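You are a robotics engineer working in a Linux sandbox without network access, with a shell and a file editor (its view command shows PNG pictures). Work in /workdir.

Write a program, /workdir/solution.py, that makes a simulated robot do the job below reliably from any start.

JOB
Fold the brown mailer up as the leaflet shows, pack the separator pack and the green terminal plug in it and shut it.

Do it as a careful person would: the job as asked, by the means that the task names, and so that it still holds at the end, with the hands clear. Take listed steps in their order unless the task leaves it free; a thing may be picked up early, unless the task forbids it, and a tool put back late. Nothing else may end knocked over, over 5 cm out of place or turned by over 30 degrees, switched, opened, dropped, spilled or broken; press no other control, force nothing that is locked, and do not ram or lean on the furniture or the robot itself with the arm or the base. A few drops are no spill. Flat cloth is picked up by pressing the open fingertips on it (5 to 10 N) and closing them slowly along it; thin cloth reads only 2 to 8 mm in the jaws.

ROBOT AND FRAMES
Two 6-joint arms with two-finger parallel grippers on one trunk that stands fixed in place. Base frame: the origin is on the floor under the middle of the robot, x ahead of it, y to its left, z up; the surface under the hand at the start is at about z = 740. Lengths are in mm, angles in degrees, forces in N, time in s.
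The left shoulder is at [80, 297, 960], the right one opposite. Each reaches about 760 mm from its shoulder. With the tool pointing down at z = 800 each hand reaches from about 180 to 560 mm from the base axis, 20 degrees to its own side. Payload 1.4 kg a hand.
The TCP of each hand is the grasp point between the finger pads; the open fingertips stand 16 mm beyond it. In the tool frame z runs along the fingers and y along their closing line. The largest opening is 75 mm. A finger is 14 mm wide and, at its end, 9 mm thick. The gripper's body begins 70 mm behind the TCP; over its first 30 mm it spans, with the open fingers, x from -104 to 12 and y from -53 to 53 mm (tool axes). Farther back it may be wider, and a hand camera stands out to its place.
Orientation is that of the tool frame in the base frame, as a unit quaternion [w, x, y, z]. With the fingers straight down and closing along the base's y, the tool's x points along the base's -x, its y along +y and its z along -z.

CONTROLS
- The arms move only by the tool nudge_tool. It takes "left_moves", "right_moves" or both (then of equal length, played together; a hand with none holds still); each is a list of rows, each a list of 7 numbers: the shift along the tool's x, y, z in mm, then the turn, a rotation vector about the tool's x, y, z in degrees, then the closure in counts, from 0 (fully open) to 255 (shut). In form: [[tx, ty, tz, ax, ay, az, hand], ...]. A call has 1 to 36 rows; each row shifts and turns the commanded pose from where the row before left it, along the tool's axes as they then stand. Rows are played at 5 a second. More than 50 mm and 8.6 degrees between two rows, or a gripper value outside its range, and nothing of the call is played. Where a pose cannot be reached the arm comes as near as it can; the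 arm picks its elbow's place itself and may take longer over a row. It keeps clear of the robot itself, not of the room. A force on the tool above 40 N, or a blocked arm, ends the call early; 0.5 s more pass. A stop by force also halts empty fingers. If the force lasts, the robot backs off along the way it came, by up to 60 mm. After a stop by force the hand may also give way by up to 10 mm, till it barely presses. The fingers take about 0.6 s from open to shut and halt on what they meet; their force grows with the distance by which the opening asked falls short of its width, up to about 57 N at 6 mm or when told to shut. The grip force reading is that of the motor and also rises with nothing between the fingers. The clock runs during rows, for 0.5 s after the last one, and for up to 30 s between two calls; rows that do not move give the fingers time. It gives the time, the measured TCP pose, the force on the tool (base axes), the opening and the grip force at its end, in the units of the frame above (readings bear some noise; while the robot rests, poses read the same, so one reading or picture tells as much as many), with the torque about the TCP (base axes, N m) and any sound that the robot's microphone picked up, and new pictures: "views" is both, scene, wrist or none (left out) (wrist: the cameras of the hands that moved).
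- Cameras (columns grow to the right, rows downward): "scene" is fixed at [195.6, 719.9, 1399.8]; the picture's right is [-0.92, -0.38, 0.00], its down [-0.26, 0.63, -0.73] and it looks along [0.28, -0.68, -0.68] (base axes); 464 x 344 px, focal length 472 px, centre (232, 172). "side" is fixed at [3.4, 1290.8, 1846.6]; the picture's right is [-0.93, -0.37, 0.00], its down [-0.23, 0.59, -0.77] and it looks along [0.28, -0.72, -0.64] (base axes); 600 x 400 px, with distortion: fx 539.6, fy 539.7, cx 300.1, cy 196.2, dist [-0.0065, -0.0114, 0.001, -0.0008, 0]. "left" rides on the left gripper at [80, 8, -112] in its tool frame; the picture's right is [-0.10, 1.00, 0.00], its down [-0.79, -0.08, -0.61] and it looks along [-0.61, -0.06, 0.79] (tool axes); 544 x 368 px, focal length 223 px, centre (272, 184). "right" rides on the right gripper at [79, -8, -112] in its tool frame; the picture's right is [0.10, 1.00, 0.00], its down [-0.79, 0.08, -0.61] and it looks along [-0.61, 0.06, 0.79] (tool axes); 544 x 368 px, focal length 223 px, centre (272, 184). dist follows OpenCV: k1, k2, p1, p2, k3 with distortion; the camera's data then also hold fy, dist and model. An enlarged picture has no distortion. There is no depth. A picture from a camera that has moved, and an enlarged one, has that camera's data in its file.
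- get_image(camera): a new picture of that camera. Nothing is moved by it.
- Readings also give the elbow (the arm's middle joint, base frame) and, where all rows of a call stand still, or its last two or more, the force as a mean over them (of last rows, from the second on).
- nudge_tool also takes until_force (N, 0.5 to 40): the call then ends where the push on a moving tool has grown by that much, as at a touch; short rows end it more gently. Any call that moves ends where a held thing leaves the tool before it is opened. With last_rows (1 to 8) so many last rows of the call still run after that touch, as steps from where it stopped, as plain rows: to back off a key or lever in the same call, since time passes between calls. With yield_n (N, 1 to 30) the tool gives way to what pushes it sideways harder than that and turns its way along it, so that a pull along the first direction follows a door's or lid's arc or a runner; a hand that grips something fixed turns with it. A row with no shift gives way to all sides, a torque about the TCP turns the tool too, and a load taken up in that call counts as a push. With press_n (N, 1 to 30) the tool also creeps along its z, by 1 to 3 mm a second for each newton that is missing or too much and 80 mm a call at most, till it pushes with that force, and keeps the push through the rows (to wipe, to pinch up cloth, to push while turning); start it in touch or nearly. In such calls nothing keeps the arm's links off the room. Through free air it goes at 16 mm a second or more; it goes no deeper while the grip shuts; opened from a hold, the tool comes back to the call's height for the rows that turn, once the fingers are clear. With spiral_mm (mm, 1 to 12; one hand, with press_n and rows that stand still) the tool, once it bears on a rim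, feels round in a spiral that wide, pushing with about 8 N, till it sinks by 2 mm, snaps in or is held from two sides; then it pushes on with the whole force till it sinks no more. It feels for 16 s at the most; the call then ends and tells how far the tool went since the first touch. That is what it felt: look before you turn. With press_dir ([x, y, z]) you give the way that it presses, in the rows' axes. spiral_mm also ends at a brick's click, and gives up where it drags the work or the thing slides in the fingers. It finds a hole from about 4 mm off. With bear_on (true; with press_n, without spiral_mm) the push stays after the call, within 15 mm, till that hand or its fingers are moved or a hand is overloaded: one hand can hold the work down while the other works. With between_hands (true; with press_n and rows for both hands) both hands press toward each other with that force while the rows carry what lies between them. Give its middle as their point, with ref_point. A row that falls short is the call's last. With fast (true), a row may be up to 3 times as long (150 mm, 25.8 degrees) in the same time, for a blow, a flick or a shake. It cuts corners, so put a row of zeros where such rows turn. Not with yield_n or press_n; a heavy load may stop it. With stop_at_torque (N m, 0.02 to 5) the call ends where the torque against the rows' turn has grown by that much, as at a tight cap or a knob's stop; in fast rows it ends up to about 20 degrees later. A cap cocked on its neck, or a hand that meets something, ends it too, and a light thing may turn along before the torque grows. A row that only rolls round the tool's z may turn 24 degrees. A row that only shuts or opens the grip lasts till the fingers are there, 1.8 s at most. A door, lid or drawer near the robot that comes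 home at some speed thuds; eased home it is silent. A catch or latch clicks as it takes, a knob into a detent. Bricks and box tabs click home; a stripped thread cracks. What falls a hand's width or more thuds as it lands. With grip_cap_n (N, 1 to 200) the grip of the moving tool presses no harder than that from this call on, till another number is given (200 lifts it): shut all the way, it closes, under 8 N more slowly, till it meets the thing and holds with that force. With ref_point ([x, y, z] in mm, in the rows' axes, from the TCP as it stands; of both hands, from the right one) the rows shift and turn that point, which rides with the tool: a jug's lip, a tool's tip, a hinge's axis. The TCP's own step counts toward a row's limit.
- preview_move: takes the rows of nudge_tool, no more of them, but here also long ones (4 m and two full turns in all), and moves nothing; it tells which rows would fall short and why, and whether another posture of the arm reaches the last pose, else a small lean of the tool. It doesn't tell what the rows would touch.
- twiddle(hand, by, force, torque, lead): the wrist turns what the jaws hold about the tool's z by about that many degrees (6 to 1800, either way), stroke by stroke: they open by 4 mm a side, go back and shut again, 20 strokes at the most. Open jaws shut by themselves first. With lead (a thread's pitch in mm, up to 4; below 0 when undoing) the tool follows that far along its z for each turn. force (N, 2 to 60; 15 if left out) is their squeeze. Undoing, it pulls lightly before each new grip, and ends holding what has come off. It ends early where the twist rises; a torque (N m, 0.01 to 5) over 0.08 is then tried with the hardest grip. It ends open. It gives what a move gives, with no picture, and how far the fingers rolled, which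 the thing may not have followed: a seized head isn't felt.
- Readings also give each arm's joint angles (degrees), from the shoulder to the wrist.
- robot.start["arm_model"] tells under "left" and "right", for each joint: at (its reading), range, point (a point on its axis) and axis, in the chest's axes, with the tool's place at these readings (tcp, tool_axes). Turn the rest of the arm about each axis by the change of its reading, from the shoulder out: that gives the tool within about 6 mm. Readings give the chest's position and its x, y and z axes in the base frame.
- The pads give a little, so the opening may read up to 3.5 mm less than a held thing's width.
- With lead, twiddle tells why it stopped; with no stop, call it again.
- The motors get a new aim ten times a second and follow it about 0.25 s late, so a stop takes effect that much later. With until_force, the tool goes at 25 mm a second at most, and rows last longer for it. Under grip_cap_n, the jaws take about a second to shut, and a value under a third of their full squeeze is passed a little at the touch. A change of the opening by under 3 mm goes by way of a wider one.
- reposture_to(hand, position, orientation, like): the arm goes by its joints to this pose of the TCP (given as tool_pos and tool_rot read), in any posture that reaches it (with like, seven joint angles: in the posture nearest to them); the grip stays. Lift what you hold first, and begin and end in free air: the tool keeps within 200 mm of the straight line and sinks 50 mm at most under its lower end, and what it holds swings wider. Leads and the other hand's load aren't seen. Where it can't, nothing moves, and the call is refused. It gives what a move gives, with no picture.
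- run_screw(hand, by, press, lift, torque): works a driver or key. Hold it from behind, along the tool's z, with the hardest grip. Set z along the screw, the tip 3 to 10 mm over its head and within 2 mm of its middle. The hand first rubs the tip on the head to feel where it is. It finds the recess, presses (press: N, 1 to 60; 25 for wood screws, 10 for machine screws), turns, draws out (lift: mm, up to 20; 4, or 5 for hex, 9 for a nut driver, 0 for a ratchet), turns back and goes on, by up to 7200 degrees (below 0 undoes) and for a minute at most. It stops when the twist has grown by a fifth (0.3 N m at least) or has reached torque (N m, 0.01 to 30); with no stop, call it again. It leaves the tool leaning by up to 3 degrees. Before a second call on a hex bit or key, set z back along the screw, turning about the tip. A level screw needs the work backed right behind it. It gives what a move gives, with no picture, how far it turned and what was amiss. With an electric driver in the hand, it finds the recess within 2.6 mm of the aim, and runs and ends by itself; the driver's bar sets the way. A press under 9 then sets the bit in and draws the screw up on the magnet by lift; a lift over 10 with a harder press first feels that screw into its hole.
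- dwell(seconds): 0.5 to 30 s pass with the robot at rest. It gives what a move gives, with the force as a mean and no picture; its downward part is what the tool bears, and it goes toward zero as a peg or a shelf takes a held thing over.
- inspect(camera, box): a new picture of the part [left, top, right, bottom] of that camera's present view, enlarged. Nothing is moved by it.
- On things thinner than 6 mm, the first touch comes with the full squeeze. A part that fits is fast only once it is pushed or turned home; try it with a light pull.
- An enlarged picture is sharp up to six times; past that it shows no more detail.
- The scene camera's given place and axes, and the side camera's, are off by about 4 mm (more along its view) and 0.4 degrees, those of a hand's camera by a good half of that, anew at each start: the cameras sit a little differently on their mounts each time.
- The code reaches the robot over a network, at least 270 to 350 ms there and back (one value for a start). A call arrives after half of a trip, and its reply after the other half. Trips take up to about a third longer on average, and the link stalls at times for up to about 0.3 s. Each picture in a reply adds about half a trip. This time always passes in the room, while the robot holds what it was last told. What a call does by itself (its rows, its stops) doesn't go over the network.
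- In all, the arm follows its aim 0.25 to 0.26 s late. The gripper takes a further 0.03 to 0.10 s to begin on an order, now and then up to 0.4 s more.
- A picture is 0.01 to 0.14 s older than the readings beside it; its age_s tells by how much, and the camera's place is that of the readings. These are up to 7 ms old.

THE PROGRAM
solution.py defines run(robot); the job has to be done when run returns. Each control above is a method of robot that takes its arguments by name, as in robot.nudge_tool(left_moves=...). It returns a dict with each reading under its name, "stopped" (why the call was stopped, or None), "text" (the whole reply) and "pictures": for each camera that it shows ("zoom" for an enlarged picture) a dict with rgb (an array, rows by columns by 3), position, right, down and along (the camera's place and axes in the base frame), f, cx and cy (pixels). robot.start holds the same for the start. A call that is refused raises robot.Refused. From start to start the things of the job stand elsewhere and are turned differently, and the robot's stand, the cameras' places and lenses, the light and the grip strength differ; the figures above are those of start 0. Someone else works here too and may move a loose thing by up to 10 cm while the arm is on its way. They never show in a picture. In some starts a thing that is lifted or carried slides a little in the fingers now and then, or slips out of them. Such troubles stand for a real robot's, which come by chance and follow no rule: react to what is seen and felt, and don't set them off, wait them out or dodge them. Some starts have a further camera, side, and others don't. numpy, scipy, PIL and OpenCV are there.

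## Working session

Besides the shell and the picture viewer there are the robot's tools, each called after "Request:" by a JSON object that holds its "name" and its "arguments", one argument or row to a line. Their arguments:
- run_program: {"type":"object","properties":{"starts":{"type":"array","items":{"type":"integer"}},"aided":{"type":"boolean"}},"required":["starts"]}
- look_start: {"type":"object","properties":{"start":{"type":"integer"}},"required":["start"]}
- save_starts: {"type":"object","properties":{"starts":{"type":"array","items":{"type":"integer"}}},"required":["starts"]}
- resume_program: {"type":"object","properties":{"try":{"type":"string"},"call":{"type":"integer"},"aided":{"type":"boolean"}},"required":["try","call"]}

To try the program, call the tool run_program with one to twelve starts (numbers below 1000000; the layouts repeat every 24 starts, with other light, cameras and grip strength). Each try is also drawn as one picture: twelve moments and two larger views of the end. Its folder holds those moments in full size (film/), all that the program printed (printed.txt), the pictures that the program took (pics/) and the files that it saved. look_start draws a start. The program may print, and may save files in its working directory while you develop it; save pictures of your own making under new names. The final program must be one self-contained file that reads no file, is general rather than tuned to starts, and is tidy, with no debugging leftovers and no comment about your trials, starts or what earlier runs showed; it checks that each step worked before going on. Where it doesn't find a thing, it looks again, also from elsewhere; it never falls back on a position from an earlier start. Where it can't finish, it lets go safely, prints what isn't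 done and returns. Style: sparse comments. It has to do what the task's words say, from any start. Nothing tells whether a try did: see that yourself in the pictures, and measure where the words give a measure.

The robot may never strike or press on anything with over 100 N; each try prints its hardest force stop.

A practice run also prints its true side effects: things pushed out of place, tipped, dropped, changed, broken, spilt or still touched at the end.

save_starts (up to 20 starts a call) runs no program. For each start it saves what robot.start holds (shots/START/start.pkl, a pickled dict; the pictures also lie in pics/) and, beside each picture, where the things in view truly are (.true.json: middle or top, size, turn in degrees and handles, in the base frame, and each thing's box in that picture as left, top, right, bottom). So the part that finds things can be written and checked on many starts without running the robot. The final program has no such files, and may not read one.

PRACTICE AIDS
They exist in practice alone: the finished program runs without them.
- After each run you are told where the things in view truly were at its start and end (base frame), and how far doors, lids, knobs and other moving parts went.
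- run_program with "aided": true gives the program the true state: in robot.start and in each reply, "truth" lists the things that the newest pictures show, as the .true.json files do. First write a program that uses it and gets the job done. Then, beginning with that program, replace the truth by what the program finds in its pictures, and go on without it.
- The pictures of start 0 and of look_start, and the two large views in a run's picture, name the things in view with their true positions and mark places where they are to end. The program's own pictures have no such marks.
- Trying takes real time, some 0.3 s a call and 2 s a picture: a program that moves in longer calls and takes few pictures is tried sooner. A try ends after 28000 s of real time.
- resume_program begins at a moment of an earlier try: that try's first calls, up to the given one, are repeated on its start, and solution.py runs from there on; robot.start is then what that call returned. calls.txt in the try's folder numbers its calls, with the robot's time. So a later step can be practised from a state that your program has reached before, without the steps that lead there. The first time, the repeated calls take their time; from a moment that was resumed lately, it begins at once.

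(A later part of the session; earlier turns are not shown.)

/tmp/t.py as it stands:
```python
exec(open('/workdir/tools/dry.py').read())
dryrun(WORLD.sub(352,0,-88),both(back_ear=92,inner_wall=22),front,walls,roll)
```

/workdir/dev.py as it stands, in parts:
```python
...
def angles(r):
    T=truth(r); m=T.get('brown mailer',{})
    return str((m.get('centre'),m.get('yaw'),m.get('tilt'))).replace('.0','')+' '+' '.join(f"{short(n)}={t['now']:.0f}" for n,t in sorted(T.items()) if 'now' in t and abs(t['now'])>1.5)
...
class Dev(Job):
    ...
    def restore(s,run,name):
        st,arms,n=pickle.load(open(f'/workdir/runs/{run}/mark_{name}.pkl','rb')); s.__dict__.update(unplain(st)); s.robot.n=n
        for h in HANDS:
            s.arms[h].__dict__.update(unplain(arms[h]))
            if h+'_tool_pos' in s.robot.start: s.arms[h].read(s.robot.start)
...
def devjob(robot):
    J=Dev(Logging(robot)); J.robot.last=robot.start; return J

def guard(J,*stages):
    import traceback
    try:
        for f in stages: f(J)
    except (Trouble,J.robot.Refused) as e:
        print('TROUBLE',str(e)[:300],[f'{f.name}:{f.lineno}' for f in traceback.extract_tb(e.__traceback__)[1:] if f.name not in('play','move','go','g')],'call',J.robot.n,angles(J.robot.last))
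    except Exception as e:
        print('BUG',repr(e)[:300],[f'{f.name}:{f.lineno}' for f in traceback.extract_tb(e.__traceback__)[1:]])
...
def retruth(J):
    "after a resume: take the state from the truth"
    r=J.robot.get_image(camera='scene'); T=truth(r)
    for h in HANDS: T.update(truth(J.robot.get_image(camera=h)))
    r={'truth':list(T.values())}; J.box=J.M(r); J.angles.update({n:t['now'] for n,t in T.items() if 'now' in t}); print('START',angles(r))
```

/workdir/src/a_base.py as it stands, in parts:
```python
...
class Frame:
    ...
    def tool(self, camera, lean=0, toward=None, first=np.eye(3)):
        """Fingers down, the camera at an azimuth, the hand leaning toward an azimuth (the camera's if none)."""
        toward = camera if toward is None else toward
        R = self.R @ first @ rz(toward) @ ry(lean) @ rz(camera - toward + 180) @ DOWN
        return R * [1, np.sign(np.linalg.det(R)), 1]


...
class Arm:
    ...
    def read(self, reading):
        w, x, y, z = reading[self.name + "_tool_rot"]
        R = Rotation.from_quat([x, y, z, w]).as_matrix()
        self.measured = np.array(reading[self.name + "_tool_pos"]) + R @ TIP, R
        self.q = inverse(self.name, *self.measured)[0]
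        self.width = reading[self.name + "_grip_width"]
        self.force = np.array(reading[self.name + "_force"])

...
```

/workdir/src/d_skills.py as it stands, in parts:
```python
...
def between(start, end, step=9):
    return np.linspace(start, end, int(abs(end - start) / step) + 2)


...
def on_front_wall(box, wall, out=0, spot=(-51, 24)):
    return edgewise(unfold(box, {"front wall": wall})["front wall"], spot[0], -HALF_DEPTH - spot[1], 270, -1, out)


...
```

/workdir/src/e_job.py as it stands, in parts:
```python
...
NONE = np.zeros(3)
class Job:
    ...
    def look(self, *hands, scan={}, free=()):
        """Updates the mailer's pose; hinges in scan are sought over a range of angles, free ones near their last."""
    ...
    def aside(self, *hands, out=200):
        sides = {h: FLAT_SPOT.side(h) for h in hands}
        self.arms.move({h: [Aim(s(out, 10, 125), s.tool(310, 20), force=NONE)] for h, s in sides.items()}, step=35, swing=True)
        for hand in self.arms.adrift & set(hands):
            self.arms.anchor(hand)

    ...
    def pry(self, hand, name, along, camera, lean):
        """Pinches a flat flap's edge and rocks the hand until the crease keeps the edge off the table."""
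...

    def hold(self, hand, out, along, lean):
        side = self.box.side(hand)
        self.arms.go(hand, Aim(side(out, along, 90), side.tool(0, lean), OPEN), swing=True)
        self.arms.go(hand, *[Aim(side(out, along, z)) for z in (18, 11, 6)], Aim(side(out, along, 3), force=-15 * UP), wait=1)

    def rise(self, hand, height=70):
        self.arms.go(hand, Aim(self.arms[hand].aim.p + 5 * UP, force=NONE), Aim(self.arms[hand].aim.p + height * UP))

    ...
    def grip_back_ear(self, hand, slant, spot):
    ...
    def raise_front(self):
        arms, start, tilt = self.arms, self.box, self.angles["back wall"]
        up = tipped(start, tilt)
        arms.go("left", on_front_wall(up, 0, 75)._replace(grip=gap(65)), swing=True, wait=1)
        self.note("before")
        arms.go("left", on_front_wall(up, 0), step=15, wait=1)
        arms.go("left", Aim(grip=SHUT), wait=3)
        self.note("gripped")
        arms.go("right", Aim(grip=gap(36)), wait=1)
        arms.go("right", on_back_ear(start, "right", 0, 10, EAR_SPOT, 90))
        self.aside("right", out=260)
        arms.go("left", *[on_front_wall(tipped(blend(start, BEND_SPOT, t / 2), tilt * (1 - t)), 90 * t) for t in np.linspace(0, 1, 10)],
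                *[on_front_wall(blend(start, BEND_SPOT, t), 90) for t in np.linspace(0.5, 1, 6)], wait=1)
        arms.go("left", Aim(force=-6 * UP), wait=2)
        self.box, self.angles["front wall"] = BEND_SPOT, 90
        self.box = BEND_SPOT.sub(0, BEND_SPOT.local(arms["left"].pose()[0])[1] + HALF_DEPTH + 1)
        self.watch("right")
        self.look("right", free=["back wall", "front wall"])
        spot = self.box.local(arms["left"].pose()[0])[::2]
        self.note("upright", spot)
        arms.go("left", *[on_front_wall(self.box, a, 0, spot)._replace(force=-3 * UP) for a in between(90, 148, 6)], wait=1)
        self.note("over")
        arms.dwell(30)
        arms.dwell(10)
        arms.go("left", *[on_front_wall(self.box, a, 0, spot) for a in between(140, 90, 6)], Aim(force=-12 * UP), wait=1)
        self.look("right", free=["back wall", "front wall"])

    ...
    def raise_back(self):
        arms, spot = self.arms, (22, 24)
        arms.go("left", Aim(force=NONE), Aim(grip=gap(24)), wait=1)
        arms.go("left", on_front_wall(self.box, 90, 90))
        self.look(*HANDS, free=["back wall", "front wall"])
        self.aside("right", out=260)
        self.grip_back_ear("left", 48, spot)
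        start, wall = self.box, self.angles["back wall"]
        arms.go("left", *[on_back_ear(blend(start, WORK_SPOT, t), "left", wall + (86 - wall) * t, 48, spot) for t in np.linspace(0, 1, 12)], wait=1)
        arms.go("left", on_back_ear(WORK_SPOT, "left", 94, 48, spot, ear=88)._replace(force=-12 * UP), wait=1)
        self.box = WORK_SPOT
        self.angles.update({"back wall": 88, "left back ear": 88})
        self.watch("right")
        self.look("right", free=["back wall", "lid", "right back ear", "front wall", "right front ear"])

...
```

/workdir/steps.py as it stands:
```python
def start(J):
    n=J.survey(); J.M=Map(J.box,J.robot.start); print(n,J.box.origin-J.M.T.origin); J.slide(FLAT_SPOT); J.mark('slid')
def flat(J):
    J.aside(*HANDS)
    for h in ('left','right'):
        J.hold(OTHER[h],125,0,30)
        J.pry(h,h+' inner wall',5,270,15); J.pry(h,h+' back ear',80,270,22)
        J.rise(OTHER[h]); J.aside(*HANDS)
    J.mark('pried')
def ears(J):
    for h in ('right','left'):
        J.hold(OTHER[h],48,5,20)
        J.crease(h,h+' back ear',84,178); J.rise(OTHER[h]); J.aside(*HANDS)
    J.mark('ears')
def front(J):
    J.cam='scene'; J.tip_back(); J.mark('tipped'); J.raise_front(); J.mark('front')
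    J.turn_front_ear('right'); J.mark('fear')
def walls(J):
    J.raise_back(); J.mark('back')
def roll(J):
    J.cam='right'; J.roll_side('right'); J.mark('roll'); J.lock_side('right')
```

Request:
{"name": "resume_program", "arguments": {
  "try": "050_start22",
  "call": 283,
  "aided": true
}}

```text
start 22: the program ran to its end; ended at 555 s after 110 calls; force stops 0; side effects: none; picture: runs/052_start22/film.png
truly, at the start (base frame, mm): brown mailer middle [365.0, -53.0, 741.0], turned -98.0 degrees; separator pack middle [488.0, 231.0, 749.0], turned 111.0 degrees; brown mailer inside top [369.0, -54.0, 742.0], turned -98.0 degrees; green terminal plug middle [605.0, -225.0, 749.0], turned -74.0 degrees; brown mailer left front ear middle [298.0, 64.0, 741.0], turned to -0.0 degrees (shut 90.0, open 0.0); brown mailer left wall top middle [385.0, 94.0, 741.0], turned to 0.0 degrees (shut 90.0, open 0.0); brown mailer left outer wall middle [381.0, 62.0, 741.0], turned to -0.0 degrees (shut 90.0, open 0.0); brown mailer left inner wall middle [389.0, 125.0, 741.0], turned to 0.0 degrees (shut 90.0, open 0.0); brown mailer front wall middle [283.0, -42.0, 741.0], turned to 0.0 degrees (shut 90.0, open 0.0); brown mailer left back ear middle [461.0, 42.0, 741.0], turned to 0.0 degrees (shut 90.0, open 0.0); brown mailer back wall middle [448.0, -64.0, 741.0], turned to -0.0 degrees (shut 90.0, open 0.0); brown mailer left lid wing middle [544.0, 23.0, 741.0], turned to 0.0 degrees (shut 90.0, open 0.0); brown mailer right front ear middle [269.0, -148.0, 741.0], turned to -0.0 degrees (shut 90.0, open 0.0); brown mailer right outer wall middle [349.0, -168.0, 741.0], turned to -0.0 degrees (shut 90.0, open 0.0); brown mailer lid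 middle [529.0, -76.0, 741.0], turned to -0.0 degrees (shut 90.0, open 0.0); brown mailer right inner wall middle [340.0, -231.0, 741.0], turned to 0.0 degrees (shut 90.0, open 0.0)
truly, at the end (base frame, mm): brown mailer middle [360.0, 34.0, 763.0], turned -42.0 degrees; separator pack middle [488.0, 231.0, 749.0], turned 111.0 degrees; brown mailer inside top [362.0, 37.0, 762.0], turned -42.0 degrees; green terminal plug middle [605.0, -226.0, 749.0], turned -73.0 degrees; brown mailer left front ear middle [252.0, 74.0, 813.0], turned to -1.2 degrees (shut 90.0, open 0.0); brown mailer front wall middle [332.0, 3.0, 814.0], turned to 78.6 degrees (shut 90.0, open 0.0); brown mailer left outer wall middle [274.0, 112.0, 763.0], turned to 0.4 degrees (shut 90.0, open 0.0); brown mailer right front ear middle [410.0, -37.0, 808.0], turned to 87.4 degrees (shut 90.0, open 0.0); brown mailer left inner wall middle [231.0, 157.0, 774.0], turned to 21.3 degrees (shut 90.0, open 0.0); brown mailer left back ear middle [331.0, 162.0, 746.0], turned to 2.8 degrees (shut 90.0, open 0.0); brown mailer back wall middle [412.0, 92.0, 745.0], turned to 32.4 degrees (shut 90.0, open 0.0); brown mailer right outer wall middle [446.0, -44.0, 763.0], turned to 0.4 degrees (shut 90.0, open 0.0); brown mailer right back ear middle [471.0, 33.0, 768.0], turned to 90.0 degrees (shut 90.0, open 0.0); brown mailer left lid wing middle [393.0, 221.0, 755.0], turned to 0.9 degrees (shut 90.0, open 0.0); brown mailer lid middle [467.0, 153.0, 755.0], turned to -1.3 degrees (shut 90.0, open 0.0); brown mailer right inner wall middle [495.0, -82.0, 773.0], turned to 19.3 degrees (shut 90.0, open 0.0)
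truly, parts that move: brown mailer left front ear turns from 90 (shut) to 0 (open) degrees: -0 at the start, -11.3 to 3 on the way, -1.2 at the end; brown mailer left wall top turns from 90 (shut) to 0 (open) degrees: 0 at the start, 0 to 1 on the way, 0.8 at the end; brown mailer left outer wall turns from 90 (shut) to 0 (open) degrees: -0 at the start, -0.1 to 3.1 on the way, 0.4 at the end; brown mailer left inner wall turns from 90 (shut) to 0 (open) degrees: 0 at the start, 0 to 21.5 on the way, 21.3 at the end; brown mailer front wall turns from 90 (shut) to 0 (open) degrees: 0 at the start, 0 to 146.5 on the way, 78.6 at the end; brown mailer left back ear turns from 90 (shut) to 0 (open) degrees: 0 at the start, 0 to 3.1 on the way, 2.8 at the end; brown mailer back wall turns from 90 (shut) to 0 (open) degrees: -0 at the start, -0.3 to 90.7 on the way, 32.4 at the end; brown mailer left lid wing turns from 90 (shut) to 0 (open) degrees: 0 at the start, 0 to 1.1 on the way, 0.9 at the end
START ([354, 0, 741], -88, 0) lbe=3 liw=22 rbe=50 riw=20
L17 r 196 0.94 err[-2.1  2.2] -0.1 | rbe=97 | ([354, 0, 741], -88, 0) lbe=3 liw=22 rbe=95 riw=20
L18 l 180 0.87 err[ 1.6 -2.2] -0.8 | lbe=3 | ([354, 0, 741], -88, 0) lbe=3 liw=21 rbe=95 riw=20
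MARK ears call 320 t 393.0
L19 r 230 0.98 err[-0.7  3.1] -0.4 | rbe=97 bw=0 | ([354, 0, 741], -88, 0) lbe=3 liw=21 rbe=95 riw=20
   regripped ([395, -5, 741], -134, 0) lbe=3 rbe=90 riw=20 w 75.1 0.6 er[-1.1 -0.1 -0.4] F[0.4 0.9 3.6]
   stroke ([376, 2, 741], -123, 0) bw=90 liw=21 rbe=100 riw=20 w 75.1 0.6 er[-4.5  2.2  5.3] F[ 2.7 -1.5  7. ]
   tipped ([408, -17, 778], -134, 43) bw=44 lbe=3 l=5 rbe=90 riw=20 w 75.1 0.6 er[-0.   4.2  0.2] F[ 4.6 -3.7  1.4]
MARK tipped call 344 t 444.5
   before ([408, -18, 778], -134, 43) bw=44 l=5 rbe=90 riw=20 w 65.0 0.6 er[0.3 4.  0.5] F[ 4.5 -3.9  2.1]
   gripped ([408, -18, 778], -134, 43) bw=44 fw=4 l=5 rbe=90 riw=20 w 1.1 0.6 el[-0.5 -3.2 -3. ] F[-1.1 -5.4  2.5] er[0.2 3.9 0.3] F[ 4.1 -3.3  0.6]
L20 r 331 0.82 err[-0.1 -0.1] 0.4 | bw=43 fw=90 | ([368, 43, 741], -45, 0) bw=43 fw=88 lbe=3 liw=21 rbe=90 riw=20
   upright [-50.8  27.4] ([368, 43, 741], -45, 0) bw=43 fw=88 lbe=3 liw=21 rbe=90 riw=20 w 1.1 74.8 el[0.  4.1 2.6] F[-0.4  1.   7.2]
   over ([374, 47, 742], -44, 0) bw=25 fw=146 lbe=3 lfe=-7 liw=21 rbe=90 rfe=-7 riw=20 w 1.1 74.8 el[ 0.6  3.8 -0. ] F[-3.2 -2.1  6.6]
L21 r 219 0.63 err[ 1.4 -1. ] -0.7 | bw=42 fw=92 | ([362, 40, 741], -45, 0) bw=31 fw=91 lbe=3 liw=21 rbe=90 riw=20
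MARK front call 374 t 525.9
   over ([362, 40, 741], -45, 0) bw=31 fw=91 lbe=3 liw=21 rbe=90 rfe=156 riw=20 w 1.1 0.3 el[-1.8 -3.4 -1.2] F[ 0.6 -0.3 12.1] er[ 3.8  0.7 -4.8] F[ 4.7  5.2 -1.8]
L22 r 240 0.66 err[ 1.7 -0.7] -0.5 | rfe=95 fw=91 | ([362, 40, 741], -45, 0) bw=31 fw=91 lbe=3 liw=21 rbe=90 rfe=87 riw=19
MARK fear call 384 t 544.6
L23 lr 218 0.56 err[5.9 2.6] 0.9 | bw=30 fw=95 | ([360, 34, 763], -42, 25) bw=32 fw=79 lbe=3 liw=21 rbe=90 rfe=87 riw=19
TROUBLE left hand would fall short: row 14, 15 (row 14: the arm would meet the robot's body; short by 4.0 mm and 2.0 degrees; no clear posture reaches the last pose from here; it does with the tool turned by [-13.0, -4.0, -6.0] degrees about the base axes) ['walls:19', 'raise_back:217', 'grip_back_ear:142'] call 393 ([360, 34, 763], -42, 25) bw=32 fw=79 lbe=3 liw=21 rbe=90 rfe=87
```

```bash
cd /workdir; cat runs/052_start22/printed.txt | cut -c1-215 | head -24
```

```text
START ([354, 0, 741], -88, 0) lbe=3 liw=22 rbe=50 riw=20
L17 r 196 0.94 err[-2.1  2.2] -0.1 | rbe=97 | ([354, 0, 741], -88, 0) lbe=3 liw=22 rbe=95 riw=20
L18 l 180 0.87 err[ 1.6 -2.2] -0.8 | lbe=3 | ([354, 0, 741], -88, 0) lbe=3 liw=21 rbe=95 riw=20
MARK ears call 320 t 393.0
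L19 r 230 0.98 err[-0.7  3.1] -0.4 | rbe=97 bw=0 | ([354, 0, 741], -88, 0) lbe=3 liw=21 rbe=95 riw=20
   regripped ([395, -5, 741], -134, 0) lbe=3 rbe=90 riw=20 w 75.1 0.6 er[-1.1 -0.1 -0.4] F[0.4 0.9 3.6]
   stroke ([376, 2, 741], -123, 0) bw=90 liw=21 rbe=100 riw=20 w 75.1 0.6 er[-4.5  2.2  5.3] F[ 2.7 -1.5  7. ]
   tipped ([408, -17, 778], -134, 43) bw=44 lbe=3 l=5 rbe=90 riw=20 w 75.1 0.6 er[-0.   4.2  0.2] F[ 4.6 -3.7  1.4]
MARK tipped call 344 t 444.5
   before ([408, -18, 778], -134, 43) bw=44 l=5 rbe=90 riw=20 w 65.0 0.6 er[0.3 4.  0.5] F[ 4.5 -3.9  2.1]
   gripped ([408, -18, 778], -134, 43) bw=44 fw=4 l=5 rbe=90 riw=20 w 1.1 0.6 el[-0.5 -3.2 -3. ] F[-1.1 -5.4  2.5] er[0.2 3.9 0.3] F[ 4.1 -3.3  0.6]
L20 r 331 0.82 err[-0.1 -0.1] 0.4 | bw=43 fw=90 | ([368, 43, 741], -45, 0) bw=43 fw=88 lbe=3 liw=21 rbe=90 riw=20
   upright [-50.8  27.4] ([368, 43, 741], -45, 0) bw=43 fw=88 lbe=3 liw=21 rbe=90 riw=20 w 1.1 74.8 el[0.  4.1 2.6] F[-0.4  1.   7.2]
   over ([374, 47, 742], -44, 0) bw=25 fw=146 lbe=3 lfe=-7 liw=21 rbe=90 rfe=-7 riw=20 w 1.1 74.8 el[ 0.6  3.8 -0. ] F[-3.2 -2.1  6.6]
L21 r 219 0.63 err[ 1.4 -1. ] -0.7 | bw=42 fw=92 | ([362, 40, 741], -45, 0) bw=31 fw=91 lbe=3 liw=21 rbe=90 riw=20
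MARK front call 374 t 525.9
   over ([362, 40, 741], -45, 0) bw=31 fw=91 lbe=3 liw=21 rbe=90 rfe=156 riw=20 w 1.1 0.3 el[-1.8 -3.4 -1.2] F[ 0.6 -0.3 12.1] er[ 3.8  0.7 -4.8] F[ 4.7  5.2 -1.8]
L22 r 240 0.66 err[ 1.7 -0.7] -0.5 | rfe=95 fw=91 | ([362, 40, 741], -45, 0) bw=31 fw=91 lbe=3 liw=21 rbe=90 rfe=87 riw=19
MARK fear call 384 t 544.6
L23 lr 218 0.56 err[5.9 2.6] 0.9 | bw=30 fw=95 | ([360, 34, 763], -42, 25) bw=32 fw=79 lbe=3 liw=21 rbe=90 rfe=87 riw=19
TROUBLE left hand would fall short: row 14, 15 (row 14: the arm would meet the robot's body; short by 4.0 mm and 2.0 degrees; no clear posture reaches the last pose from here; it does with the tool turned by [-13.0,
```

```bash
cd /workdir; python3 - <<'E'
p='src/e_job.py'; s=open(p).read()
s=s.replace('''        arms.go("left", Aim(force=NONE), Aim(grip=gap(24)), wait=1)
        arms.go("left", on_front_wall(self.box, 90, 90))
        self.look(*HANDS, free=["back wall", "front wall"])
        self.aside("right", out=260)
        self.grip_back_ear("left", 48, spot)
''','''        self.hold("right", 124, 0, 20, 320, 8)
        arms.go("left", Aim(force=NONE), Aim(grip=gap(24)), wait=1)
        arms.go("left", on_front_wall(self.box, 90, 90))
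        self.look("left", scan={"back wall": (15, 55)}, free=["front wall"])
        self.grip_back_ear("left", 48, spot)
        self.rise("right")
        self.aside("right", out=260)
''')
s=s.replace('''    def hold(self, hand, out, along, lean):
        side = self.box.side(hand)
        self.arms.go(hand, Aim(side(out, along, 90), side.tool(0, lean), OPEN), swing=True)
        self.arms.go(hand, *[Aim(side(out, along, z)) for z in (18, 11, 6)], Aim(side(out, along, 3), force=-15 * UP), wait=1)''',
'''    def hold(self, hand, out, along, lean, camera=0, press=15):
        side = self.box.side(hand)
        self.arms.go(hand, Aim(side(out, along, 90), side.tool(camera, lean), gap(60)), swing=True)
        self.arms.go(hand, *[Aim(side(out, along, z)) for z in (18, 11, 6)], Aim(side(out, along, 3), force=-press * UP), wait=1)''')
s=s.replace('''        arms.go("left", *[on_front_wall(self.box, a, 0, spot) for a in between(140, 90, 6)], Aim(force=-12 * UP), wait=1)
        self.look("right", free=["back wall", "front wall"])''','''        arms.go("left", *[on_front_wall(self.box, a, 0, spot) for a in between(140, 90, 6)], Aim(force=-12 * UP), wait=1)
        self.look("right", scan={"back wall": (15, 55)}, free=["front wall"])''')
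open(p,'w').write(s)
E
python3 /tmp/t.py
cat > solution.py <<'E'
exec(open('/workdir/dev.py').read())
def run(robot):
    J=devjob(robot); J.restore('050_start22','pried'); retruth(J)
    Dev.enough=lambda s,name,k: s.angles[name]>20 and k>=4
    def lear(J): J.pry('left','left back ear',80,270,22); J.aside('left')
    guard(J,lear,ears,front,walls,roll)
E
```

```text
DRY ['front:16', 'tip_back:160']  {'rmargin': 7}
DRY ['roll:21', 'lock_side:253']  {'rBAR': 176}
MARK tipped 56
MARK front 133
DRY ['front:17', 'turn_front_ear:204']  {'l:f1--fw': 0}
DRY ['front:17', 'turn_front_ear:206']  {'l:f1--fw': 0, 'r:f1--rfe': 0}
DRY ['front:17', 'turn_front_ear:208']  {'l:f1--fw': 0, 'r:f2--rfe': 0}
MARK fear 151
DRY ['raise_back:213', 'hold:122']  {'l:f1--fw': 0, 'gap j5-body': 6}
DRY ['raise_back:213', 'hold:123']  {'l:f1--fw': 0, 'gap body-f2+': 6, 'r:f1+-rfe': 2, 'gap body-body': 0}
DRY ['walls:19', 'raise_back:214']  {'l:f1--fw': 0, 'r:f1+-rfe': 2, 'gap body-body': 0}
DRY ['walls:19', 'raise_back:215']  {'r:f1+-rfe': 2, 'gap body-body': 2}
DRY ['raise_back:217', 'grip_back_ear:142']  {'r:f1+-rfe': 2}
DRY ['raise_back:217', 'grip_back_ear:144']  {'r:f1+-rfe': 2, 'l:body-l': 1, 'l:body-llw': 1}
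DRY ['grip_back_ear:145', 'settle:330']  {'r:f1+-rfe': 2}
DRY ['grip_back_ear:145', 'settle:330']  {'l:body-l': 1, 'l:body-llw': 1, 'r:f1+-rfe': 2}
DRY ['grip_back_ear:145', 'settle:330']  {'r:f1+-rfe': 2}
DRY ['raise_back:218', 'rise:126']  {'r:f1+-rfe': 1}
DRY ['walls:19', 'raise_back:221']  {'l:f1+-l': 0, 'l:f1--l': 0, 'l:f1+-bw': 0}
DRY ['walls:19', 'raise_back:222']  {'l:f1--l': 0, 'l:f1--bw': 0, 'l:f1+-l': 0}
MARK back 187
MARK roll 206
DRY ['roll:21', 'lock_side:253']  {'r:f1+-rfe': 0}
```

```bash
cd /workdir; ls; wc -l src/*.py steps.py dev.py tools/*; cat solution.py
```

```text
__pycache__
cal22.pkl
cal22_left.pkl
cal22_right.pkl
dev.py
hand.py
lib.py
pics
runs
shots
solution.py
src
start0
steps.py
tools
view
  333 src/a_base.py
   46 src/b_box.py
  267 src/c_vision.py
   69 src/c_wpush.py
   58 src/d_skills.py
  264 src/e_job.py
   21 steps.py
  118 dev.py
   25 tools/armchk.py
   11 tools/bar.py
   53 tools/calib0.py
   34 tools/calib1.py
   39 tools/clear.py
   81 tools/dry.py
   29 tools/geo.py
    3 tools/last.sh
   12 tools/marg.py
   10 tools/mont.py
   24 tools/ov.py
   13 tools/reach.py
   12 tools/sheet.py
   14 tools/stiff.py
   17 tools/top.py
 1553 total
exec(open('/workdir/dev.py').read())
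def run(robot):
    J=devjob(robot); J.restore('050_start22','pried'); retruth(J)
    Dev.enough=lambda s,name,k: s.angles[name]>20 and k>=4
    def lear(J): J.pry('left','left back ear',80,270,22); J.aside('left')
    guard(J,lear,ears,front,walls,roll)
```

```bash
cd /workdir; cat src/a_base.py src/b_box.py
```

```text
"""Folds a roll-end mailer, packs two things in it and shuts it."""
import re
from collections import namedtuple

import cv2
import numpy as np
from scipy.ndimage import map_coordinates
from scipy.spatial.transform import Rotation

TABLE = 740.0
HANDS = ("left", "right")
SIDE = {"left": -1, "right": 1}
OTHER = {"left": "right", "right": "left"}
OPEN, SHUT = 0, 255
UP = np.array([0.0, 0.0, 1.0])
DOWN = np.diag([-1.0, 1.0, -1.0])


class Trouble(Exception):
    pass


class Stopped(Trouble):
    pass


def sin(a):
    return np.sin(np.radians(a))


def cos(a):
    return np.cos(np.radians(a))


def wrap(a):
    return (a + 180) % 360 - 180


def azimuth(d):
    return np.degrees(np.arctan2(d[1], d[0]))


def rot(vector):
    return cv2.Rodrigues(np.radians(np.array(vector, float)))[0]


def unrot(R):
    return np.degrees(cv2.Rodrigues(np.array(R, float))[0][:, 0])


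def rx(a):
    return rot([a, 0, 0])


def ry(a):
    return rot([0, a, 0])


def rz(a):
    return rot([0, 0, a])


def gap(width):
    return float(np.clip(255 * (1 - width / 75), 0, 255))


class Frame:
    """An origin and axes in the base frame; mirrored axes turn a right hand's moves into a left hand's."""

    def __init__(self, origin, R):
        self.origin, self.R = np.array(origin, float), R

    def __call__(self, x, y, z):
        return self.origin + self.R @ [x, y, z]

    def local(self, p):
        return (p - self.origin) @ self.R

    def sub(self, x, y, turn=0, z=0):
        return Frame(self(x, y, z), self.R @ rz(turn))

    def side(self, hand):
        return Frame(self.origin, self.R @ np.diag([SIDE[hand], 1.0, 1.0]))

    def tool(self, camera, lean=0, toward=None, first=np.eye(3)):
        """Fingers down, the camera at an azimuth, the hand leaning toward an azimuth (the camera's if none)."""
        toward = camera if toward is None else toward
        R = self.R @ first @ rz(toward) @ ry(lean) @ rz(camera - toward + 180) @ DOWN
        return R * [1, np.sign(np.linalg.det(R)), 1]


WORLD = Frame([0, 0, TABLE], np.eye(3))

# ---------------------------------------------------------------- arms

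JOINT_SIGN = {"left": np.array([-1.0, 1, 1, 1, 1, 1]), "right": np.array([1.0, 1, 1, 1, -1, -1])}
JOINT_ZERO = np.array([0.0, 0, 90, 90, 90, 0])
JOINT_LOW = np.array([-148.0, -88, 2, -88, 2, -118])
JOINT_HIGH = np.array([173.0, 118, 175, 88, 178, 118])
JOINT_AXIS = np.array([[0.0, 0, 1], [0, 1, 0], [0, 1, 0], [0, 1, 0], [1, 0, 0], [0, 0, 1]])
JOINT_POINT = np.array([[0.0, 0, 0], [20, 0, 960], [20, 0, 1224], [265, 0, 1284], [265, 0, 1210], [265, 0, 1210]])
JOINT_STIFFNESS = np.array([80.0, 80, 80, 10, 10, 10])
JOINT_FRICTION = np.array([0.32, 1.1, 0.55, 0.6, 0.7, 0.47])
JOINT_MIDDLE = np.array([20.0, 30, 100, 35, 90, 0])
TIP_AT_ZERO = np.array([221.0, 0, 1027.7])
FOOT = {"left": np.array([60.0, 300, 0]), "right": np.array([60.0, -300, 0])}
TIP = np.array([0.0, 0, 16])


def forward(hand, q):
    """The fingertips' pose, and each joint's point and axis."""
    R, t, points, axes = np.eye(3), FOOT[hand], [], []
    for axis, point, sign, a in zip(JOINT_AXIS, JOINT_POINT, JOINT_SIGN[hand], q - JOINT_ZERO):
        points.append(R @ point + t)
        axes.append(R @ axis * sign)
        Q = rot(axis * a * sign)
        t = t + R @ (point - Q @ point)
        R = R @ Q
    return R @ TIP_AT_ZERO + t, R @ DOWN, np.array(points), np.array(axes)


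def inverse(hand, p, R):
    """The joint angles for a pose of the fingertips, and their least margin in degrees."""
    G = R @ DOWN
    wrist = p - FOOT[hand] + G @ (JOINT_POINT[4] - TIP_AT_ZERO)
    a1 = azimuth(wrist)
    M = rz(-a1) @ G
    pitch, a5, a6 = np.degrees([np.arctan2(M[0, 2], M[2, 2]), -np.arcsin(np.clip(M[1, 2], -1, 1)),
                                np.arctan2(M[1, 0], M[1, 1])])
    r = np.hypot(*wrist[:2]) + 74 * sin(pitch) - 20
    z = wrist[2] + 74 * cos(pitch) - 960
    upper, fore = 264, np.hypot(245, 60)
    c = (r * r + z * z - upper ** 2 - fore ** 2) / (2 * upper * fore)
    bend = np.degrees(np.arccos(np.clip(c, -1, 1)))
    a2 = azimuth([z, r]) - azimuth([upper + fore * cos(bend), fore * sin(bend)])
    a3 = bend - azimuth([60, 245])
    q = np.array([a1, a2, a3, pitch - a2 - a3, a5, a6]) * JOINT_SIGN[hand] + JOINT_ZERO
    return q, min((q - JOINT_LOW).min(), (JOINT_HIGH - q).min(), bend - 12 - 100 * max(c - 1, 0))


def torques(points, axes, at, force):
    return np.einsum("ij,ij->i", axes, np.cross(at - points, force)) / 1000


def weight_torques(hand, q):
    p, R, points, axes = forward(hand, q)
    links = [((points[1] + points[2]) / 2, 1.3, 2), ((points[2] + points[3]) / 2, 1.0, 3),
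             ((points[3] + points[4]) / 2, 0.45, 4), (points[4] + R @ [0, 0, 20], 0.4, 5),
             (p + R @ [-35, 0, -111], 0.7, 6)]
    return sum(torques(points, axes, c, -9.81 * m * UP) * (np.arange(6) < n) for c, m, n in links)


def error_terms(hand, q):
    """What a joint's reading is off by is a sum of these: an offset, a flex and a gain."""
    return np.array([np.ones(6), weight_torques(hand, q), np.radians(q - JOINT_MIDDLE)])


Aim = namedtuple("Aim", "p R grip force at", defaults=(None, None, None, (0, 0, 0), (0, 0, 0)))


class Arm:
    """Turns true fingertip poses into commands that allow for the joints' errors, friction and softness."""

    def __init__(self, name, reading):
        self.name, self.drift = name, np.zeros(6)
        self.errors, self.camera_error = np.zeros((3, 6)), np.zeros(6)
        self.read(reading)
        self.aim = Aim(grip=gap(self.width))
        self.resync()

    def read(self, reading):
        w, x, y, z = reading[self.name + "_tool_rot"]
        R = Rotation.from_quat([x, y, z, w]).as_matrix()
        self.measured = np.array(reading[self.name + "_tool_pos"]) + R @ TIP, R
        self.q = inverse(self.name, *self.measured)[0]
        self.width = reading[self.name + "_grip_width"]
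        self.force = np.array(reading[self.name + "_force"])

    def resync(self):
        self.command, self.q_aim = self.measured, self.q
        self.aim = Aim(*self.pose(), self.aim.grip)

    def error(self, q):
        return (self.errors * error_terms(self.name, q)).sum(0)

    def pose(self):
        return forward(self.name, self.q + self.error(self.q))[:2]

    def recalibrate(self, errors, camera_error):
        self.errors, self.camera_error = errors, camera_error
        p, R = forward(self.name, self.q_aim + self.error(self.q_aim))[:2]
        self.aim = self.aim._replace(p=p, R=R)

    def solve(self, aim):
        true, margin = inverse(self.name, aim.p, aim.R)
        q = true - self.error(true - self.error(true))
        return true, q, min(margin, (q - JOINT_LOW).min() - 2, (JOINT_HIGH - q).min() - 2)

    def steps(self, aims, step, turn, swing):
        last, out = self.aim, []
        for aim in aims:
            aim = Aim(*(old if new is None else new for old, new in zip(last, aim)))
            w, push = unrot(last.R.T @ aim.R), np.subtract(aim.force, last.force)
            n = max(np.linalg.norm(aim.p - last.p) / step, np.linalg.norm(w) / turn, np.linalg.norm(push) / 4, 1)
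            if swing:
                start, end = (inverse(self.name, a.p, a.R)[0] for a in (last, aim))
                n = max(n, np.abs(end - start).max() / turn)
            n = int(np.ceil(n - 1e-6))
            for t in np.arange(1, n + 1) / n:
                p, R = last.p + (aim.p - last.p) * t, last.R @ rot(w * t)
                if swing and t < 1:
                    p, R = forward(self.name, start + (end - start) * t)[:2]
                out.append(Aim(p, R, aim.grip, last.force + push * t, aim.at))
            last = aim
        return out

    def commands(self, steps):
        q_last, drift, out = self.q_aim, self.drift, []
        for aim in steps:
            true, q, margin = self.solve(aim)
            if margin < 0:
                raise Trouble(f"the {self.name} hand cannot reach {aim.p.round()}")
            drift, q_last = np.clip(drift + (q - q_last) / 0.25, -1, 1), q
            free = max(0, 1 - np.linalg.norm(aim.force) / 6)
            give = np.degrees(torques(*forward(self.name, true)[2:], aim.p + aim.at, aim.force) / JOINT_STIFFNESS)
            out.append(np.clip(q + free * drift * JOINT_FRICTION + give, JOINT_LOW + 1.5, JOINT_HIGH - 1.5))
        return out, q_last, drift

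    def rows(self, joints, grips):
        (p, R), out = self.command, []
        for q, grip in zip(joints, grips):
            P, Q = forward(self.name, q)[:2]
            shift = R.T @ (P - Q @ TIP - p + R @ TIP)
            out.append([*map(float, shift), *map(float, unrot(R.T @ Q)), int(round(grip))])
            p, R = P, Q
        return out, (p, R)


class Arms:
    def __init__(self, robot):
        self.robot, self.reply, self.heard, self.adrift = robot, robot.start, "", set()
        self.arm = {h: Arm(h, robot.start) for h in HANDS}

    def __getitem__(self, hand):
        return self.arm[hand]

    def take(self, reply):
        self.reply = reply
        self.heard += " ".join(line for line in reply["text"].lower().splitlines() if "sound" in line or "heard" in line)
        for arm in self.arm.values():
            arm.read(reply)

    def play(self, joints, grips, check=True, slippery=False, **options):
        """Plays joint commands, halving any step that is too long for one row."""
        for _ in range(4):
            rows = {h: self[h].rows(joints[h], grips[h])[0] for h in joints}
            sizes = np.array([[np.linalg.norm(np.divide(r[:6], [48, 48, 48, 8.2, 8.2, 8.2])) for r in v] for v in rows.values()])
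            for i in np.flatnonzero(sizes.max(0) > 1)[::-1]:
                for h in joints:
                    before = joints[h][i - 1] if i else inverse(h, *self[h].command)[0]
                    joints[h].insert(i, (before + joints[h][i]) / 2)
                    grips[h].insert(i, grips[h][i])
            if sizes.max() <= 1:
                break
        for i in range(0, sizes.shape[1], 36):
            parts = {h: self[h].rows(joints[h][i:i + 36], grips[h][i:i + 36]) for h in joints}
            moves = {h + "_moves": part[0] for h, part in parts.items()}
            text = self.robot.preview_move(**moves)["text"] if check else ""
            if "fall short" in text:
                if i:
                    self.hold_still(joints)
                raise Trouble(text)
            self.take(self.robot.nudge_tool(**moves, **options))
            for h, part in parts.items():
                self[h].command = part[1]
                self[h].aim = self[h].aim._replace(grip=part[0][-1][6])
            if slippery and "left the tool" in (self.reply["stopped"] or ""):
                done = i + int(re.search(r"row (\d+)", self.reply["stopped"])[1]) - 1
                rest = {h: (joints[h][done:], grips[h][done:]) if h in joints else
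                        ([inverse(h, *arm.command)[0]] * (sizes.shape[1] - done), [arm.aim.grip] * (sizes.shape[1] - done))
                        for h, arm in self.arm.items()}
                for arm in self.arm.values():
                    arm.command = arm.measured
                self.adrift = set(HANDS)
                return self.play(*({h: rest[h][k] for h in HANDS} for k in (0, 1)), False, True)
            if self.reply["stopped"]:
                for arm in self.arm.values():
                    arm.resync()
                self.adrift = set(HANDS)
                raise Stopped(self.reply["stopped"])

    def anchor(self, hand):
        """Rows are relative and a stop leaves their origin in doubt; this sets it anew, in free air."""
        p, R = self[hand].command
        self.take(self.robot.reposture_to(hand=hand, position=(p - R @ TIP).tolist(), like=list(self.reply[hand + "_joint angles"]),
                                          orientation=np.roll(Rotation.from_matrix(R).as_quat(), 1).tolist()))
        self.adrift.discard(hand)

    def hold_still(self, hands):
        for h in hands:
            command = self[h].command
            self[h].resync()
            self[h].command = command

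    def move(self, paths, step=25, turn=6, wait=0, swing=False, **options):
        steps = {h: self[h].steps(aims, step, turn, swing) for h, aims in paths.items()}
        count = max(map(len, steps.values())) + wait
        steps = {h: s + s[-1:] * (count - len(s)) for h, s in steps.items()}
        plans = {h: self[h].commands(s) for h, s in steps.items()}
        self.play({h: plan[0] for h, plan in plans.items()}, {h: [a.grip for a in s] for h, s in steps.items()}, **options)
        for h, plan in plans.items():
            self[h].aim, self[h].q_aim, self[h].drift = steps[h][-1], *plan[1:]

    def go(self, hand, *aims, **options):
        self.move({hand: aims}, **options)

    def settle(self, *hands, tolerance=1.5, tries=3):
        """Nudges joints that friction has left short of their aim."""
        for _ in range(tries):
            joints = {}
            for arm in map(self.arm.get, hands):
                if np.linalg.norm(arm.pose()[0] - arm.aim.p) > tolerance:
                    lead, short = inverse(arm.name, *arm.command)[0] - arm.q, arm.q_aim - arm.q
                    off, way = np.abs(short) > 0.17, np.sign(short)
                    extra = np.clip(way * lead - np.abs(short) + 0.2, JOINT_FRICTION, 2 * JOINT_FRICTION)
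                    joints[arm.name] = [np.where(off, arm.q_aim + way * extra, arm.q + lead / 2)]
                    arm.drift = np.where(off, way, arm.drift)
            if not joints:
                break
            self.play(joints, {h: [self[h].aim.grip] for h in joints}, check=False)

    def dwell(self, seconds):
        self.take(self.robot.dwell(seconds=seconds))

# ---------------------------------------------------------------- the mailer

# In the mailer's frame x runs to its right and y toward the lid.
CARD = 1.5
HALF_WIDTH, HALF_DEPTH, HEIGHT = 85.6, 53.4, 60.0
Panel = namedtuple("Panel", "parent hinge heading outline")


def both_halves(half):
    return half + [(-x, y) for x, y in half[::-1]]


def make_panels():
    ear = [(83.4, 55.3), (129, 55.3), (132.7, 59), (132.7, 96), (108, 109.7), (83.4, 111.3)]
    panels = {
        "base": Panel(None, (0, 0), 0, both_halves([(85.6, -53.4), (85.6, 53.4)])),
        "front wall": Panel("base", (0, -53.4), 270, both_halves([(4, -102.7), (9, -106.7), (11, -113), (83.4, -113), (83.4, -53.4)])),
        "back wall": Panel("base", (0, 53.4), 90, both_halves([(83.4, 53.4), (83.4, 113.5)])),
        "lid": Panel("back wall", (0, 113.5), 90, both_halves([(77.8, 113.5), (77.8, 218)])),
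        "tuck flap": Panel("lid", (0, 218), 90, both_halves([(73.5, 218), (73.5, 249), (71.5, 258.5), (66.5, 266), (59, 270.5), (51, 272)])),
    }
    for hand, s in SIDE.items():
        for name, parent, x, outline in (
                ("front ear", "front wall", 83.4, [(x, -y) for x, y in ear[::-1]]),
                ("back ear", "back wall", 83.4, ear),
                ("outer wall", "base", 85.6, [(85.6, -54), (145.9, -54), (145.9, 54), (85.6, 54)]),
                ("wall top", hand + " outer wall", 145.9, [(145.9, -51.3), (150.6, -51.3), (150.6, 51.3), (145.9, 51.3)]),
                ("inner wall", hand + " wall top", 150.6, [(150.6, -51.3), (208.8, -48.8), (208.8, 48.8), (150.6, 51.3)]),
                ("lid wing", "lid", 77.8, [(77.8, 115), (84, 115), (95, 120), (103, 126), (112, 135), (121, 146), (129.4, 159),
                                           (129.4, 194.5), (77.8, 212.5)])):
            panels[f"{hand} {name}"] = Panel(parent, (s * x, 0), 90 - 90 * s, [(s * x, y) for x, y in outline[::s]])
    return panels


PANELS = make_panels()


def unfold(frame, angles):
    """For each panel, the frame that takes its flat outline to where it stands."""
    frames = {None: frame.sub(0, 0, z=CARD / 2)}
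    for name, panel in PANELS.items():
        parent, pivot = frames[panel.parent], np.array([*panel.hinge, 0])
        Q = rot(np.array([sin(panel.heading), -cos(panel.heading), 0]) * angles.get(name, 0))
        frames[name] = Frame(parent(*(pivot - Q @ pivot)), parent.R @ Q)
    return frames
```

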